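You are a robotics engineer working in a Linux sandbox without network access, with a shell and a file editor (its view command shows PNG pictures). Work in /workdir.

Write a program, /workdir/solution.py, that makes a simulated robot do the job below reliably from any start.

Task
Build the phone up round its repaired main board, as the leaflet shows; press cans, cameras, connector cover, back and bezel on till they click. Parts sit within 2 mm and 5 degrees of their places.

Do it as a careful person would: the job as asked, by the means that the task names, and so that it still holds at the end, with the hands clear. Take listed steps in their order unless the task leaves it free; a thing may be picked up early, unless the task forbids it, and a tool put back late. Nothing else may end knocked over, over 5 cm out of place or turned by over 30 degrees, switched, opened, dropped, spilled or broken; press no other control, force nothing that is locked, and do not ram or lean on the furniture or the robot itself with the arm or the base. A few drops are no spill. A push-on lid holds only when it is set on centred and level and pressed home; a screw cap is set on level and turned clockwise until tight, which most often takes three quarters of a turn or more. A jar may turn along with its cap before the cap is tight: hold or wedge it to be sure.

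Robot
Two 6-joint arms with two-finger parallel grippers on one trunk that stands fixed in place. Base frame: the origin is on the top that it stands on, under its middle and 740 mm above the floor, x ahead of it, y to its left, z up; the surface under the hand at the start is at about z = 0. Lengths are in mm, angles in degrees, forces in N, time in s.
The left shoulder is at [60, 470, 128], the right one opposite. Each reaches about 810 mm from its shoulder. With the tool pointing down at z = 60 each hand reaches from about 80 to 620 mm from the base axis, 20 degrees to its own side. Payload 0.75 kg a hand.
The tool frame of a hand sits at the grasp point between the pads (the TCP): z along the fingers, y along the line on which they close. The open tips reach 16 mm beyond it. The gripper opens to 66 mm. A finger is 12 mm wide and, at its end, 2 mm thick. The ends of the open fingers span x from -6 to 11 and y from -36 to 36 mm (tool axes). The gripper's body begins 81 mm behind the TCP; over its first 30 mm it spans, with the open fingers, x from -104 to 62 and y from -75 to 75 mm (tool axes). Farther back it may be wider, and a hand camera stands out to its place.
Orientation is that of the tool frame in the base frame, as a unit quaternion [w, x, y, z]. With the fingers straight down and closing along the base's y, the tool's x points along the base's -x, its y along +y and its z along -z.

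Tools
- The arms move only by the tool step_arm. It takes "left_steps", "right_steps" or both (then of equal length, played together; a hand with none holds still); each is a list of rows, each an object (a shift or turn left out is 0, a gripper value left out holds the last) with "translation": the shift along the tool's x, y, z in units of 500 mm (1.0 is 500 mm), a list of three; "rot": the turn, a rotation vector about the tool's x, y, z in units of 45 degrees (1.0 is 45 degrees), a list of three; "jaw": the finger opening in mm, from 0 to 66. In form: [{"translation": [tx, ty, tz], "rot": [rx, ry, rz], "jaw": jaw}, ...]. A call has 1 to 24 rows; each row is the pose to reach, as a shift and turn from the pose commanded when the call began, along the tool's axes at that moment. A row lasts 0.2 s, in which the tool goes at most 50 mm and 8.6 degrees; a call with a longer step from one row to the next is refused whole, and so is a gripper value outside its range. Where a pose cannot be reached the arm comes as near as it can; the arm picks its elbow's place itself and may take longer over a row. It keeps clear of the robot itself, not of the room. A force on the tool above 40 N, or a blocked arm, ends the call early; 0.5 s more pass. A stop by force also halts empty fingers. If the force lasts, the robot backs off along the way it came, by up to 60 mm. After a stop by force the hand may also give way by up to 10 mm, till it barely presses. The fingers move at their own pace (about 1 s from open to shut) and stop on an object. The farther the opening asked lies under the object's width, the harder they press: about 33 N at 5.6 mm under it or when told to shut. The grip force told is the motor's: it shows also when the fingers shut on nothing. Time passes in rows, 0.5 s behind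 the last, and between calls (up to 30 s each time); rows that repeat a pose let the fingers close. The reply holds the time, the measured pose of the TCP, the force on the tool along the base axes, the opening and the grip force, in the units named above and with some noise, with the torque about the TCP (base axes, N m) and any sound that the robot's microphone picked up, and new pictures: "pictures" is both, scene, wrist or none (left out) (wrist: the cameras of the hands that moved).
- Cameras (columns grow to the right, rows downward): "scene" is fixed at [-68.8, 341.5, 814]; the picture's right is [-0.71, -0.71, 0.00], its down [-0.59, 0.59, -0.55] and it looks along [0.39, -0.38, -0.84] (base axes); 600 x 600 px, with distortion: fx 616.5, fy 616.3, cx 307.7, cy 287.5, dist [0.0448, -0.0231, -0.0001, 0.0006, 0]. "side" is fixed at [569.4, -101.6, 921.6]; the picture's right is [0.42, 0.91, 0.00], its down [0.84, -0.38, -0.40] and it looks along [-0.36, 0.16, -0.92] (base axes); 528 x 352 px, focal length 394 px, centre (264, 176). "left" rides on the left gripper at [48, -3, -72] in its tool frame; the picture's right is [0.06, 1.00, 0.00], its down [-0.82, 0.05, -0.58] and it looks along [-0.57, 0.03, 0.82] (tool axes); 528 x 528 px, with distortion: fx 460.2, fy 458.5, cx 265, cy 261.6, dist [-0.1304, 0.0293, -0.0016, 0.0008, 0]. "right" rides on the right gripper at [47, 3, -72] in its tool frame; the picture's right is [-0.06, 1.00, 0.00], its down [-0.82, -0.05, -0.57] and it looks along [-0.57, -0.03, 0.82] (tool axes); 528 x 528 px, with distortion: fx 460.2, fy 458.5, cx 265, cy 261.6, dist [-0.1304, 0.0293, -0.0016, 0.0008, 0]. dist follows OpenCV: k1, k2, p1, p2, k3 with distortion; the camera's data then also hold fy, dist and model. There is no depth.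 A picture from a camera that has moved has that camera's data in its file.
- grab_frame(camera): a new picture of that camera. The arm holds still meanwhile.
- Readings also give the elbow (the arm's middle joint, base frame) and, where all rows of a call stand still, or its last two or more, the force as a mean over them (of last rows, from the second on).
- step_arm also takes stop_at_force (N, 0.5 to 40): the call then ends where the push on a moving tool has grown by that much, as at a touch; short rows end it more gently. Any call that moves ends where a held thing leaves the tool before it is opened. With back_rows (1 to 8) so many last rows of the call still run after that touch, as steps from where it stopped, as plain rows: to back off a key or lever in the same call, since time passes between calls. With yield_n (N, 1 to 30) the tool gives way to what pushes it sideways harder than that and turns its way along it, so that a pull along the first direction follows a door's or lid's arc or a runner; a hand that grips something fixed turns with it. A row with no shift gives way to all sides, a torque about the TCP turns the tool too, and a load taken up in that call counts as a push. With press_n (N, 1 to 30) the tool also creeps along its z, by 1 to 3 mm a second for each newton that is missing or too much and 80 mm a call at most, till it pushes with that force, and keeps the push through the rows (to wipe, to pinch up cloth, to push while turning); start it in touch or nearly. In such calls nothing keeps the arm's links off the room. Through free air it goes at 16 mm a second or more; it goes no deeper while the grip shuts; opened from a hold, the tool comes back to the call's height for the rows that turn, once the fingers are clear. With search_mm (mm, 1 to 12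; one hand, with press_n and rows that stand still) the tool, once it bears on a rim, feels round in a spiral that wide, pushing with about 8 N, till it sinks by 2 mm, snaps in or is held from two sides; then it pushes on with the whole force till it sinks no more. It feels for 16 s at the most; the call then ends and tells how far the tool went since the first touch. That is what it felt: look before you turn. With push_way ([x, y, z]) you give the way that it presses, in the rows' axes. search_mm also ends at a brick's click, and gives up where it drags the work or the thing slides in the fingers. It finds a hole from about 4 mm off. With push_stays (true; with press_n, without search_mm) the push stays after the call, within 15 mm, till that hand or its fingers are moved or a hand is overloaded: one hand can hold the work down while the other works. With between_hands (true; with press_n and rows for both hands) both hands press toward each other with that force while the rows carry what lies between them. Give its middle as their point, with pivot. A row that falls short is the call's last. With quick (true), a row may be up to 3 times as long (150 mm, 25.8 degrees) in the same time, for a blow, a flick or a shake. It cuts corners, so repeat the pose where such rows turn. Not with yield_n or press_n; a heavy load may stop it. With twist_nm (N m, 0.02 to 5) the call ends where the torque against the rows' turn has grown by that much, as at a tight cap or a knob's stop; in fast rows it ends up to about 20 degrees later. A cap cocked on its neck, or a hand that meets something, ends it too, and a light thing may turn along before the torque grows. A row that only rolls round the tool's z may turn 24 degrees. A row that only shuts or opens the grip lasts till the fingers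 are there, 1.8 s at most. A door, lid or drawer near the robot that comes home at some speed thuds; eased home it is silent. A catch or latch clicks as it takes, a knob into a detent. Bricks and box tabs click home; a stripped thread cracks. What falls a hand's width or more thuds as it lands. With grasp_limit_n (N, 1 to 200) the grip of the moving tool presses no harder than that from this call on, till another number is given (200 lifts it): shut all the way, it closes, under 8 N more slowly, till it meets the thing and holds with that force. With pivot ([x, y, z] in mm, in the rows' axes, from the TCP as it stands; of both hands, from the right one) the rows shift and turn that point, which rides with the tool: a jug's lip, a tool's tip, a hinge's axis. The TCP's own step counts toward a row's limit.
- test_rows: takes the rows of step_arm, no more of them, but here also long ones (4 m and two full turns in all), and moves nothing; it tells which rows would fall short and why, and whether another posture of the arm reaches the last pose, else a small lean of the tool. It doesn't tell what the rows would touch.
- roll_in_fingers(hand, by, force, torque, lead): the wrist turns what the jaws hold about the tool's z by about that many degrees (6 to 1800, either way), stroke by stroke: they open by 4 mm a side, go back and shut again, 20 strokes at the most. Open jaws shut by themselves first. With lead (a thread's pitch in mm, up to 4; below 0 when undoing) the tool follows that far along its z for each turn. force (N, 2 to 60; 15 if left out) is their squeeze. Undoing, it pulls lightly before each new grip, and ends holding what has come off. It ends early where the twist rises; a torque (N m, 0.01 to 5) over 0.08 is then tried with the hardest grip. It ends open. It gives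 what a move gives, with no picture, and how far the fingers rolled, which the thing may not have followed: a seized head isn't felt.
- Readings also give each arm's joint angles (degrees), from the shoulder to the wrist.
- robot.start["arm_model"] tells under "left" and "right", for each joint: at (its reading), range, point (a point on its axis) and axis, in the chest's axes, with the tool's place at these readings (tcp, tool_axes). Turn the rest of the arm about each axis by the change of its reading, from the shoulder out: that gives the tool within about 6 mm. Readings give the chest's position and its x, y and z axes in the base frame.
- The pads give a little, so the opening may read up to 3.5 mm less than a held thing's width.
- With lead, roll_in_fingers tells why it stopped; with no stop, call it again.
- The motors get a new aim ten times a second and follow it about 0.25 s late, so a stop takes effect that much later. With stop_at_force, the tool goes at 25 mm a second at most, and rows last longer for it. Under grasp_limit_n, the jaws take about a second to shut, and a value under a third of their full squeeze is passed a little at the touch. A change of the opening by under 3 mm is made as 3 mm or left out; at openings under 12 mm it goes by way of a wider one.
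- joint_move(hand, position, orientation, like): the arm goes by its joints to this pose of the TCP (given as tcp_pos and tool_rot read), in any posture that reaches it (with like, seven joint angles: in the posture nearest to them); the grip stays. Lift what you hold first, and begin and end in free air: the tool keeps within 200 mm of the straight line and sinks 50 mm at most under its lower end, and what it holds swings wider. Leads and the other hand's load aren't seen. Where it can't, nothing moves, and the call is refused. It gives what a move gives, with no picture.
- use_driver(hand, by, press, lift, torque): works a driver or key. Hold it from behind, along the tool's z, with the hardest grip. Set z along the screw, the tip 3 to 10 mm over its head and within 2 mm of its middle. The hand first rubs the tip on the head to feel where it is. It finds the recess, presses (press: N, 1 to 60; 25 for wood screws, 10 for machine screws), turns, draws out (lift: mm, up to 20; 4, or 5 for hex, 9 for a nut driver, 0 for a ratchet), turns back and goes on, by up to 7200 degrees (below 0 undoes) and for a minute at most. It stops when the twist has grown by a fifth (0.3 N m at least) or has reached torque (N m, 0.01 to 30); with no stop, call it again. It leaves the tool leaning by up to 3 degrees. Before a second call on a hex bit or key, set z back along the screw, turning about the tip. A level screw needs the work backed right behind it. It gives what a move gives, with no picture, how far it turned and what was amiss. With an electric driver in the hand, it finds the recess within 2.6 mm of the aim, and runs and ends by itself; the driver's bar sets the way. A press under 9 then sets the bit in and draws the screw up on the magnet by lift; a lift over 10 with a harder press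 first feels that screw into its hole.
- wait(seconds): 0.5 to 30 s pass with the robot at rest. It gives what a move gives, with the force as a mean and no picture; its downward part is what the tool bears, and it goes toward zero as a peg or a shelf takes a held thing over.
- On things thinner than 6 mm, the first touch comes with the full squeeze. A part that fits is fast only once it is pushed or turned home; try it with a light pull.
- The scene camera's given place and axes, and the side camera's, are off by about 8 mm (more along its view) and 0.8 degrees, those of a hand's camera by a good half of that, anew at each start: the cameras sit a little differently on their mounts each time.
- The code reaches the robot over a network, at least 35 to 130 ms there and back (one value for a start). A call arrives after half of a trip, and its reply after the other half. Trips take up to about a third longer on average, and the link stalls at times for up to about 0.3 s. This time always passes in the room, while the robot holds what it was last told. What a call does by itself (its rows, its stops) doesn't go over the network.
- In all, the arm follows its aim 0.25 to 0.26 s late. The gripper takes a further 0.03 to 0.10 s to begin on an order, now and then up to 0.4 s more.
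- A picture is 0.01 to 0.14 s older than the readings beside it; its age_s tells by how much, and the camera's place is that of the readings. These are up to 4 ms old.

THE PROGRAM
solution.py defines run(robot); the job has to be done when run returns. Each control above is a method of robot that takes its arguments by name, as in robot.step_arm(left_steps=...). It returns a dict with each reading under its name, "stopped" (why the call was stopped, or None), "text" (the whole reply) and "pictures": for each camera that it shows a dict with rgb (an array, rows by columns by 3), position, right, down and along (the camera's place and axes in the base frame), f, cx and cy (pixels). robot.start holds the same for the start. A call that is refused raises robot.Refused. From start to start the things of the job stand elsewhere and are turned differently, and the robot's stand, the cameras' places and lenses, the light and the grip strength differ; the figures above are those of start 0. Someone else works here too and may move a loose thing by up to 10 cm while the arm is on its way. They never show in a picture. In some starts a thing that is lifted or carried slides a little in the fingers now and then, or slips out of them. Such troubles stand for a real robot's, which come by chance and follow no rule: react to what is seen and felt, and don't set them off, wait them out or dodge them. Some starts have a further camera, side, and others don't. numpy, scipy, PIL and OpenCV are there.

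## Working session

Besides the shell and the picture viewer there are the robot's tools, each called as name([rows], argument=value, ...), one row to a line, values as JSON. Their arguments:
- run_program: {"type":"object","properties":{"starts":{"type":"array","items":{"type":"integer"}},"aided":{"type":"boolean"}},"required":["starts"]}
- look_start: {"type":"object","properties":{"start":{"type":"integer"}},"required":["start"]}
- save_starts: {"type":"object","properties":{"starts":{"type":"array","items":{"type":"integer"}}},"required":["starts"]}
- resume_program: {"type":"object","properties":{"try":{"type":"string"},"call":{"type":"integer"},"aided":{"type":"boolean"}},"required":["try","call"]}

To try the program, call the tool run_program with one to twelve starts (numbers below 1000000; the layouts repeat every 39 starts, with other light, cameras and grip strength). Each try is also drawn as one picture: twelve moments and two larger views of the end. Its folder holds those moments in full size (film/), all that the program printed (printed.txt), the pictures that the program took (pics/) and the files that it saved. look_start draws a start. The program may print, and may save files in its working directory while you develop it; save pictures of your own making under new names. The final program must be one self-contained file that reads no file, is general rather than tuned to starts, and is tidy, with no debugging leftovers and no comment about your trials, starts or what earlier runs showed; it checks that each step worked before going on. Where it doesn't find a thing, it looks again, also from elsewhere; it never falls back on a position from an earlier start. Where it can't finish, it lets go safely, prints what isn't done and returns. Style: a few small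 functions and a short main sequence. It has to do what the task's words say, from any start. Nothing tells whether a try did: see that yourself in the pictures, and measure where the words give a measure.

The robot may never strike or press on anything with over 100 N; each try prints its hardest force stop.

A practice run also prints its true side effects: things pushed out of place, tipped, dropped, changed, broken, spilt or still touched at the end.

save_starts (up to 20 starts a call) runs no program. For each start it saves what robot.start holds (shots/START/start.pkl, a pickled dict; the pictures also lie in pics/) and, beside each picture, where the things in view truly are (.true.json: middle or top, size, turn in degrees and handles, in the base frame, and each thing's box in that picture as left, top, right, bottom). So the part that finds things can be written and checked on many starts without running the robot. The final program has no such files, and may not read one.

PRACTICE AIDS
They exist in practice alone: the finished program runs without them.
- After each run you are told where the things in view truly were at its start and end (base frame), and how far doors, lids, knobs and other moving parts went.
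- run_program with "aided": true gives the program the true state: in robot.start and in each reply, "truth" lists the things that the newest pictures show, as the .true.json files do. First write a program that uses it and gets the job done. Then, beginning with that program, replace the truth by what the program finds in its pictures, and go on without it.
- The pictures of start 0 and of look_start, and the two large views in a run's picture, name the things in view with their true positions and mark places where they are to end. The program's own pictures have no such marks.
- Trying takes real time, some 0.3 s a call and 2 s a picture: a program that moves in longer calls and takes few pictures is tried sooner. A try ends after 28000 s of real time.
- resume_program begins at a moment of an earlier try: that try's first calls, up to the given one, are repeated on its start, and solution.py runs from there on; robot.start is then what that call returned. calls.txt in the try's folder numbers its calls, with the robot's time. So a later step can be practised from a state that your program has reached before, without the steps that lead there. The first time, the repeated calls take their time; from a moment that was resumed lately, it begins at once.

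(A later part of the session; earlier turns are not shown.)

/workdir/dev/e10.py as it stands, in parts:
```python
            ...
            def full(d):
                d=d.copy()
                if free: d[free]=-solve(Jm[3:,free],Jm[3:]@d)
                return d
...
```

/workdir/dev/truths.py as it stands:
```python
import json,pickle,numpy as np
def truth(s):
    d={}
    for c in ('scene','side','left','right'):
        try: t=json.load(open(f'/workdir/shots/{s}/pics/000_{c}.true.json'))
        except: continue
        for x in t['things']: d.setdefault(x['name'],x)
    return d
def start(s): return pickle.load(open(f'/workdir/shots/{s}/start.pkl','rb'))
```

```bash
cd /workdir && cat dev/show.py; cat dev/head.py; ls dev | head -100
```

```text
#!/usr/bin/env python3
# usage: show.py dir cols x0 y0 x1 y1 scale n n n ...   (crop in 528-px rotated coords)
import sys,cv2,numpy as np,glob
d=sys.argv[1]; 
if not d.startswith('/'): d=sorted(glob.glob(f'/workdir/runs/*{d}'))[-1]
cols=int(sys.argv[2]); x0,y0,x1,y1=[int(x)*2 for x in sys.argv[3:7]]; sc=float(sys.argv[7]); ims=[]
for n in sys.argv[8:]:
    f=glob.glob(f'{d}/**/v{int(n):03d}.jpg',recursive=True)[0]
    im=cv2.resize(cv2.imread(f)[y0:y1,x0:x1],None,fx=sc/2,fy=sc/2,interpolation=cv2.INTER_AREA if sc<2 else cv2.INTER_CUBIC); cv2.putText(im,n,(3,16),0,.55,(0,0,255),2); ims.append(im)
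while len(ims)%cols: ims.append(ims[0]*0)
cv2.imwrite('/workdir/dev/m.png',np.vstack([np.hstack(ims[k:k+cols]) for k in range(0,len(ims),cols)]))
import cv2, json, pickle, glob, time, sys
import numpy as np
np.set_printoptions(precision=2,suppress=True,linewidth=200)
sys.path.insert(0,'/workdir/dev')
from truths import truth,start
for _f in sorted(glob.glob('/workdir/src/[0-8]*.py')): exec(compile(open(_f).read(),_f,'exec'))
def load(f):
    j=json.load(open(f[:-4]+'.json')); j['rgb']=cv2.imread(f)[:,:,::-1].copy(); return j
def save(ims,cols=None,f='/workdir/dev/m.png'):
    cols=cols or len(ims); H=max(i.shape[0] for i in ims);W=max(i.shape[1] for i in ims); rows=(len(ims)+cols-1)//cols
    M=np.zeros((rows*H,cols*W,3),np.uint8)
    for k,i in enumerate(ims): M[k//cols*H:k//cols*H+i.shape[0],k%cols*W:k%cols*W+i.shape[1]]=i
    cv2.imwrite(f,M[:,:,::-1])
def looks(run):
    d=sorted(glob.glob(f'/workdir/runs/*{run}'))[-1]; L=pickle.load(open(d+'/looks.pkl','rb'))
    P=[f for f in sorted(glob.glob(d+'/pics/*.png'),key=lambda f:int(f.split('/')[-1].split('_')[0])) if not f.endswith(('scene.png','side.png')) and '/000_' not in f]
    for l in L: l['file']=P[l['pic']-1]
    return L
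def viewof(l):
    v=View(load(l['file']))
    if 'clear' in l: v.clear=cv2.imdecode(l['clear'],0)
    return v
def rectify(l,name,origin,u,v,ur,vr,px,gamma=.6):
    """plane in thing's frame; returns image with ticks each mm"""
    V=View(load(l['file'])); U,W=np.meshgrid(np.arange(*ur,1/px),np.arange(*vr,1/px))
    P=np.array(origin)+U[...,None]*np.array(u)+W[...,None]*np.array(v)
    im=cv2.remap(load(l['file'])['rgb'],V.pixels(carry(l['scene'][name],P)).astype(np.float32),None,cv2.INTER_CUBIC)
    im=(255*(im/im.max())**gamma).astype(np.uint8)
    for a in range(int(np.ceil(ur[0])),int(ur[1])+1): x=int((a-ur[0])*px); cv2.line(im,(x,0),(x,9 if a%5==0 else 4),(255,0,0),1)
    for a in range(int(np.ceil(vr[0])),int(vr[1])+1): y=int((a-vr[0])*px); cv2.line(im,(0,y),(9 if a%5==0 else 4,y),(255,0,0),1)
    return im
Ts.pkl
a.png
an.py
ba.py
ba_finger.py
ba_frame.py
ba_mats.py
cam.py
cands0.pkl
cands1.pkl
data.py
e1.py
e10.py
e11.py
e12.py
e13.py
e14.py
e15.py
e16.py
e17.py
e18.py
e19.py
e2.py
e20.py
e21.py
e22.py
e23.py
e24.py
e25.py
e26.py
e27.py
e28.py
e29.py
e3.py
e30.py
e31.py
e32.py
e33.py
e34.py
e35.py
e36.py
e37.py
e38.py
e4.py
e5.py
e6.py
e7.py
e8.py
e9.py
err0
err1
errs.pkl
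errs.py
find1.py
find2.py
find2.txt
find3.py
find4.py
find5.py
fing2.py
finger.pkl
fit1.py
fit2.py
fit3.py
frame.pkl
frame_poses.pkl
frame_poses2.pkl
frame_poses3.pkl
head.py
kin.py
lib0.py
log.py
m.png
m1.png
m2.png
m71.png
mat_poses.pkl
mats.pkl
mats2.pkl
mk28.py
mont.py
press1.py
press2.py
show.py
sight0.pkl
sight1.pkl
sim1.py
slack.py
st1.py
st2.py
st3.py
st4.py
st5.py
st6.py
st7.py
t.py
t1.py
t2.py
t77.py
t78.pkl
```

```bash
cd /workdir && python3 dev/show.py 056_start103 3 0 0 528 528 1 2 4 5 8 10 12 && cp dev/m.png dev/m1.png; python3 dev/show.py 056_start98 3 0 0 528 528 1 10 16 17 19 20 26 && cp dev/m.png dev/m2.png
```

```text
(no output)
```

View /workdir/dev/m1.png

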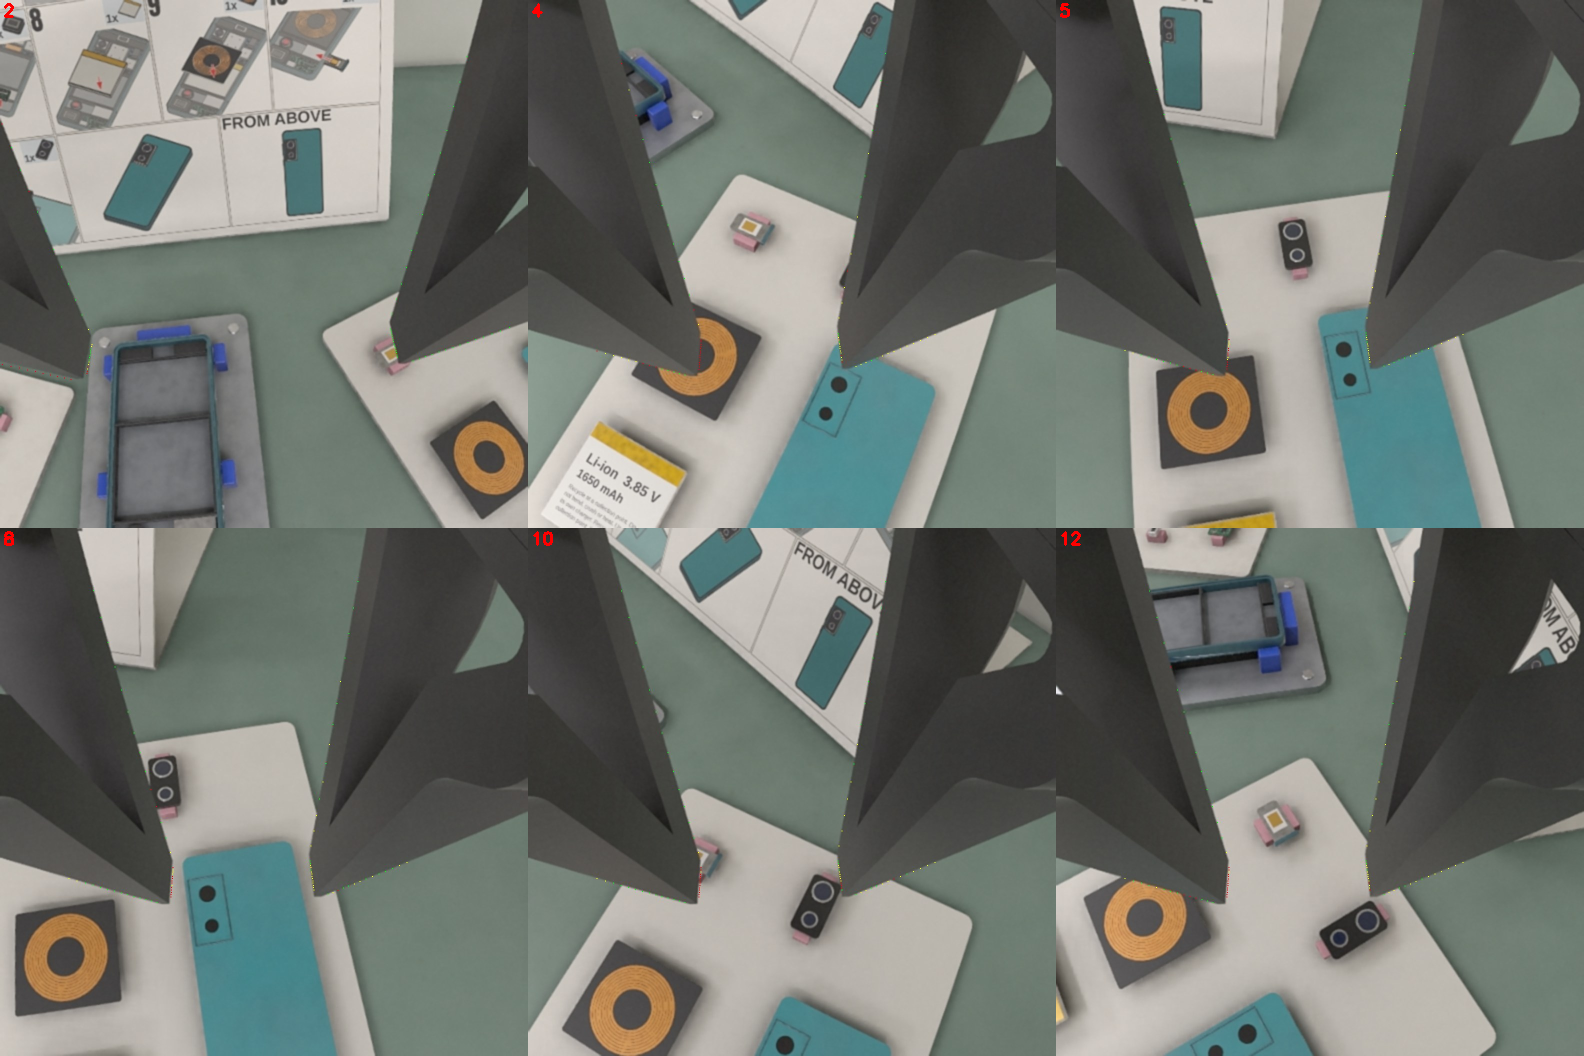

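View /workdir/dev/m2.png

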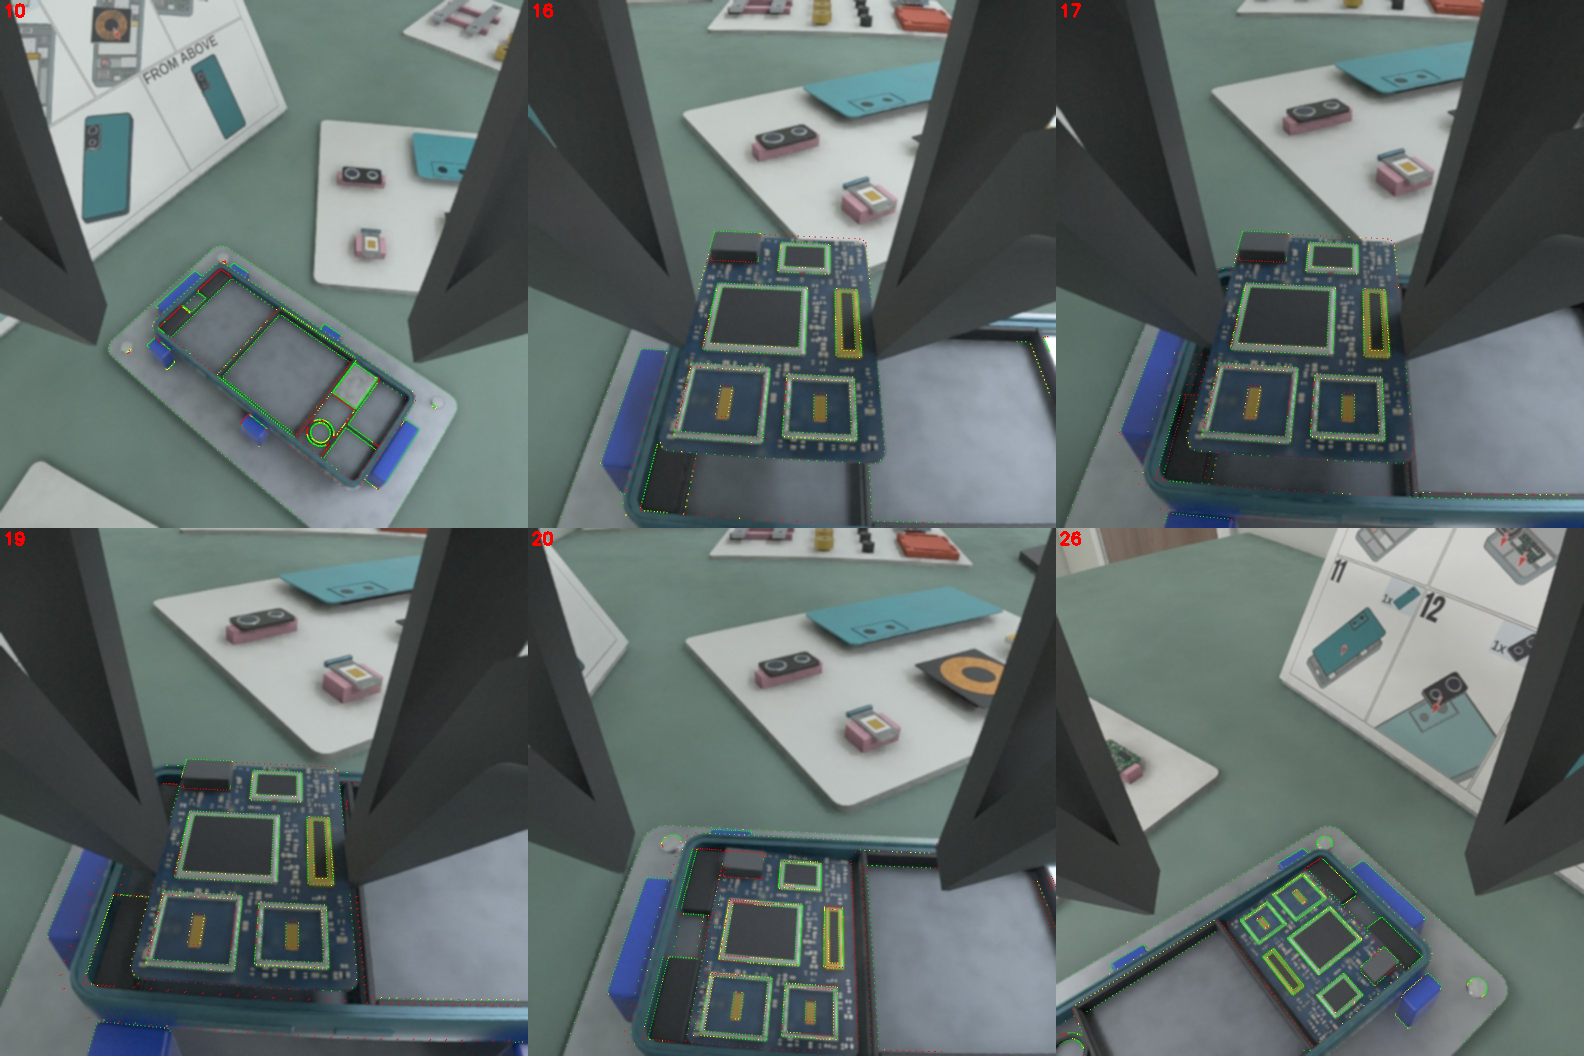

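```bash
cd /workdir
python3 - <<'E'
import glob,re
import numpy as np
for f in sorted(glob.glob('runs/05[2-6]_*/full.txt')+glob.glob('runs/04[89]_*/full.txt')):
    L=open(f).read().split('\n')
    out=[]
    for l in L:
        m=re.match(r'  v(\d+) fingers +n +\d+ share ([\d.]+) \[(.*?)\]',l)
        if m: v=np.array(m[3].split(),float); out.append(m[2]+('(%.2f)'%np.linalg.norm(v[:3]) if int(m[1])>2 else ''))
    print(f[5:18],' '.join(out))
E
```

```text
048_start59/f 0.92 0.87 0.73(0.02) 0.90(0.02)
048_start60/f 0.94 0.96 0.77(0.00) 0.92(0.02)
048_start62/f 0.98 0.96 0.61(0.03) 0.71(0.04) 0.85(0.04) 0.84(0.04)
048_start63/f 0.96 0.89 0.68(0.06) 0.70(0.03) 0.84(0.05) 0.86(0.04)
048_start64/f 0.92 0.79 0.77(0.08) 0.93(0.02)
048_start65/f 0.91 0.97 0.77(0.01) 0.89(0.01)
048_start66/f 0.91 0.96 0.80(0.03) 0.91(0.04)
048_start67/f 0.98 0.94 0.73(0.03) 0.93(0.03)
048_start68/f 0.97 0.95 0.80(0.01) 0.91(0.02)
048_start69/f 0.96 0.96 0.82(0.01) 0.89(0.05)
048_start71/f 0.97 0.83 0.63(0.03) 0.69(0.04) 0.65(0.03)
048_start72/f 0.96 0.97 0.74(0.01) 0.90(0.03)
049_start1/fu 0.96 0.86 0.75(0.04) 0.85(0.04)
049_start62/f 0.98 0.96 0.64(0.04) 0.71(0.04) 0.82(0.04) 0.85(0.04)
049_start66/f 0.91 0.96 0.79(0.02) 0.90(0.03)
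049_start69/f 0.96 0.96 0.82(0.01) 0.89(0.05)
049_start71/f 0.97 0.83 0.63(0.02) 0.69(0.04) 0.62(0.03) 0.77(0.05) 0.85(0.04)
049_start72/f 0.96 0.97 0.75(0.01) 0.88(0.03)
052_start101/ 0.96 0.96 0.80(0.01) 0.95(0.02)
052_start108/ 0.97 0.81 0.73(0.15) 0.91(0.01)
052_start110/ 0.97 0.97 0.68(0.04) 0.84(0.05) 0.85(0.05)
052_start73/f 0.95 0.94 0.82(0.04) 0.89(0.04)
052_start74/f 0.98 0.97 0.78(0.04) 0.91(0.03)
052_start75/f 0.97 0.92 0.85(0.04) 0.91(0.02)
052_start76/f 0.94 0.90 0.67(0.02) 0.78(0.03) 0.92(0.02)
052_start77/f 0.97 0.93 0.92(0.01) 0.91(0.02)
052_start78/f 0.91 0.91 0.86(0.02) 0.93(0.01)
052_start88/f 0.94 0.82 0.59(0.06) 0.73(0.07) 0.93(0.05)
052_start90/f 0.95 0.97 0.66(0.04) 0.80(0.05) 0.86(0.05)
052_start99/f 0.97 0.93 0.78(0.04) 0.92(0.02)
053_start0/fu 0.95 0.95 0.79(0.01) 0.91(0.02)
053_start1/fu 0.96 0.86 0.76(0.04) 0.86(0.04)
053_start10/f 0.96 0.94 0.80(0.04) 0.88(0.04)
053_start14/f 0.94 0.93 0.86(0.03) 0.88(0.01)
053_start21/f 0.83 0.97 0.84(0.01) 0.84(0.14)
053_start3/fu 0.94 0.95 0.89(0.02) 0.92(0.02)
053_start32/f 0.97 0.87 0.74(0.07) 0.94(0.03)
053_start4/fu 0.92 0.97 0.87(0.01) 0.92(0.01)
053_start5/fu 0.96 0.98 0.79(0.04) 0.88(0.03)
053_start6/fu 0.96 0.98 0.88(0.02) 0.92(0.01)
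053_start7/fu 0.93 0.96 0.72(0.02) 0.80(0.04)
053_start77/f 0.97 0.93 0.92(0.01) 0.93(0.02)
054_start79/f 0.97 0.97 0.78(0.02) 0.91(0.02)
054_start80/f 0.98 0.96 0.94(0.03) 0.94(0.04)
054_start81/f 0.94 0.93 0.82(0.03) 0.93(0.01)
054_start82/f 0.95 0.94 0.87(0.02) 0.94(0.02)
054_start83/f 0.95 0.95 0.69(0.04) 0.75(0.04) 0.78(0.04)
054_start84/f 0.96 0.96 0.84(0.01) 0.93(0.02)
054_start85/f 0.87 0.92 0.76(0.02) 0.86(0.07)
054_start86/f 0.92 0.94 0.89(0.02) 0.91(0.01)
054_start87/f 0.94 0.95 0.79(0.00) 0.95(0.01)
054_start89/f 0.98 0.95 0.77(0.02) 0.90(0.03)
054_start91/f 0.95 0.94 0.69(0.04) 0.83(0.04) 0.88(0.03)
054_start92/f 0.91 0.92 0.86(0.03) 0.93(0.01)
055_start54/f 0.96 0.95 0.73(0.04) 0.89(0.02)
055_start75/f 0.97 0.92 0.85(0.04) 0.92(0.02)
055_start78/f 0.91 0.91 0.86(0.02) 0.93(0.01)
055_start79/f 0.97 0.97 0.79(0.01) 0.88(0.02)
055_start83/f 0.95 0.95 0.71(0.04) 0.73(0.04) 0.79(0.04)
055_start84/f 0.96 0.96 0.85(0.01) 0.92(0.02)
055_start86/f 0.92 0.95 0.90(0.02) 0.92(0.01)
055_start92/f 0.91 0.92 0.88(0.03) 0.93(0.02)
056_start100/ 0.98 0.98 0.86(0.04) 0.89(0.02)
056_start102/ 0.96 0.98 0.70(0.04) 0.75(0.04) 0.89(0.04)
056_start103/ 0.98 0.78 0.53(0.20) 0.67(0.27) 0.59(0.22) 0.62(0.23) 0.68(0.27) 0.68(0.28) 0.67(0.26) 0.66(0.26) 0.63(0.25)
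056_start104/ 0.97 0.97 0.77(0.02) 0.90(0.03)
056_start105/ 0.97 0.90 0.77(0.04) 0.94(0.02)
056_start106/ 0.90 0.97 0.74(0.02) 0.91(0.04)
056_start93/f 0.97 0.90 0.70(0.03) 0.82(0.02) 0.92(0.02)
056_start94/f 0.83 0.92 0.79(0.01) 0.86(0.06)
056_start95/f 0.87 0.93 0.69(0.02) 0.84(0.02) 0.86(0.06)
056_start96/f 0.84 0.95 0.84(0.03) 0.88(0.04)
056_start97/f 0.91 0.97 0.67(0.02) 0.90(0.03) 0.89(0.04)
056_start98/f 0.98 0.96 0.85(0.04) 0.93(0.03)
```

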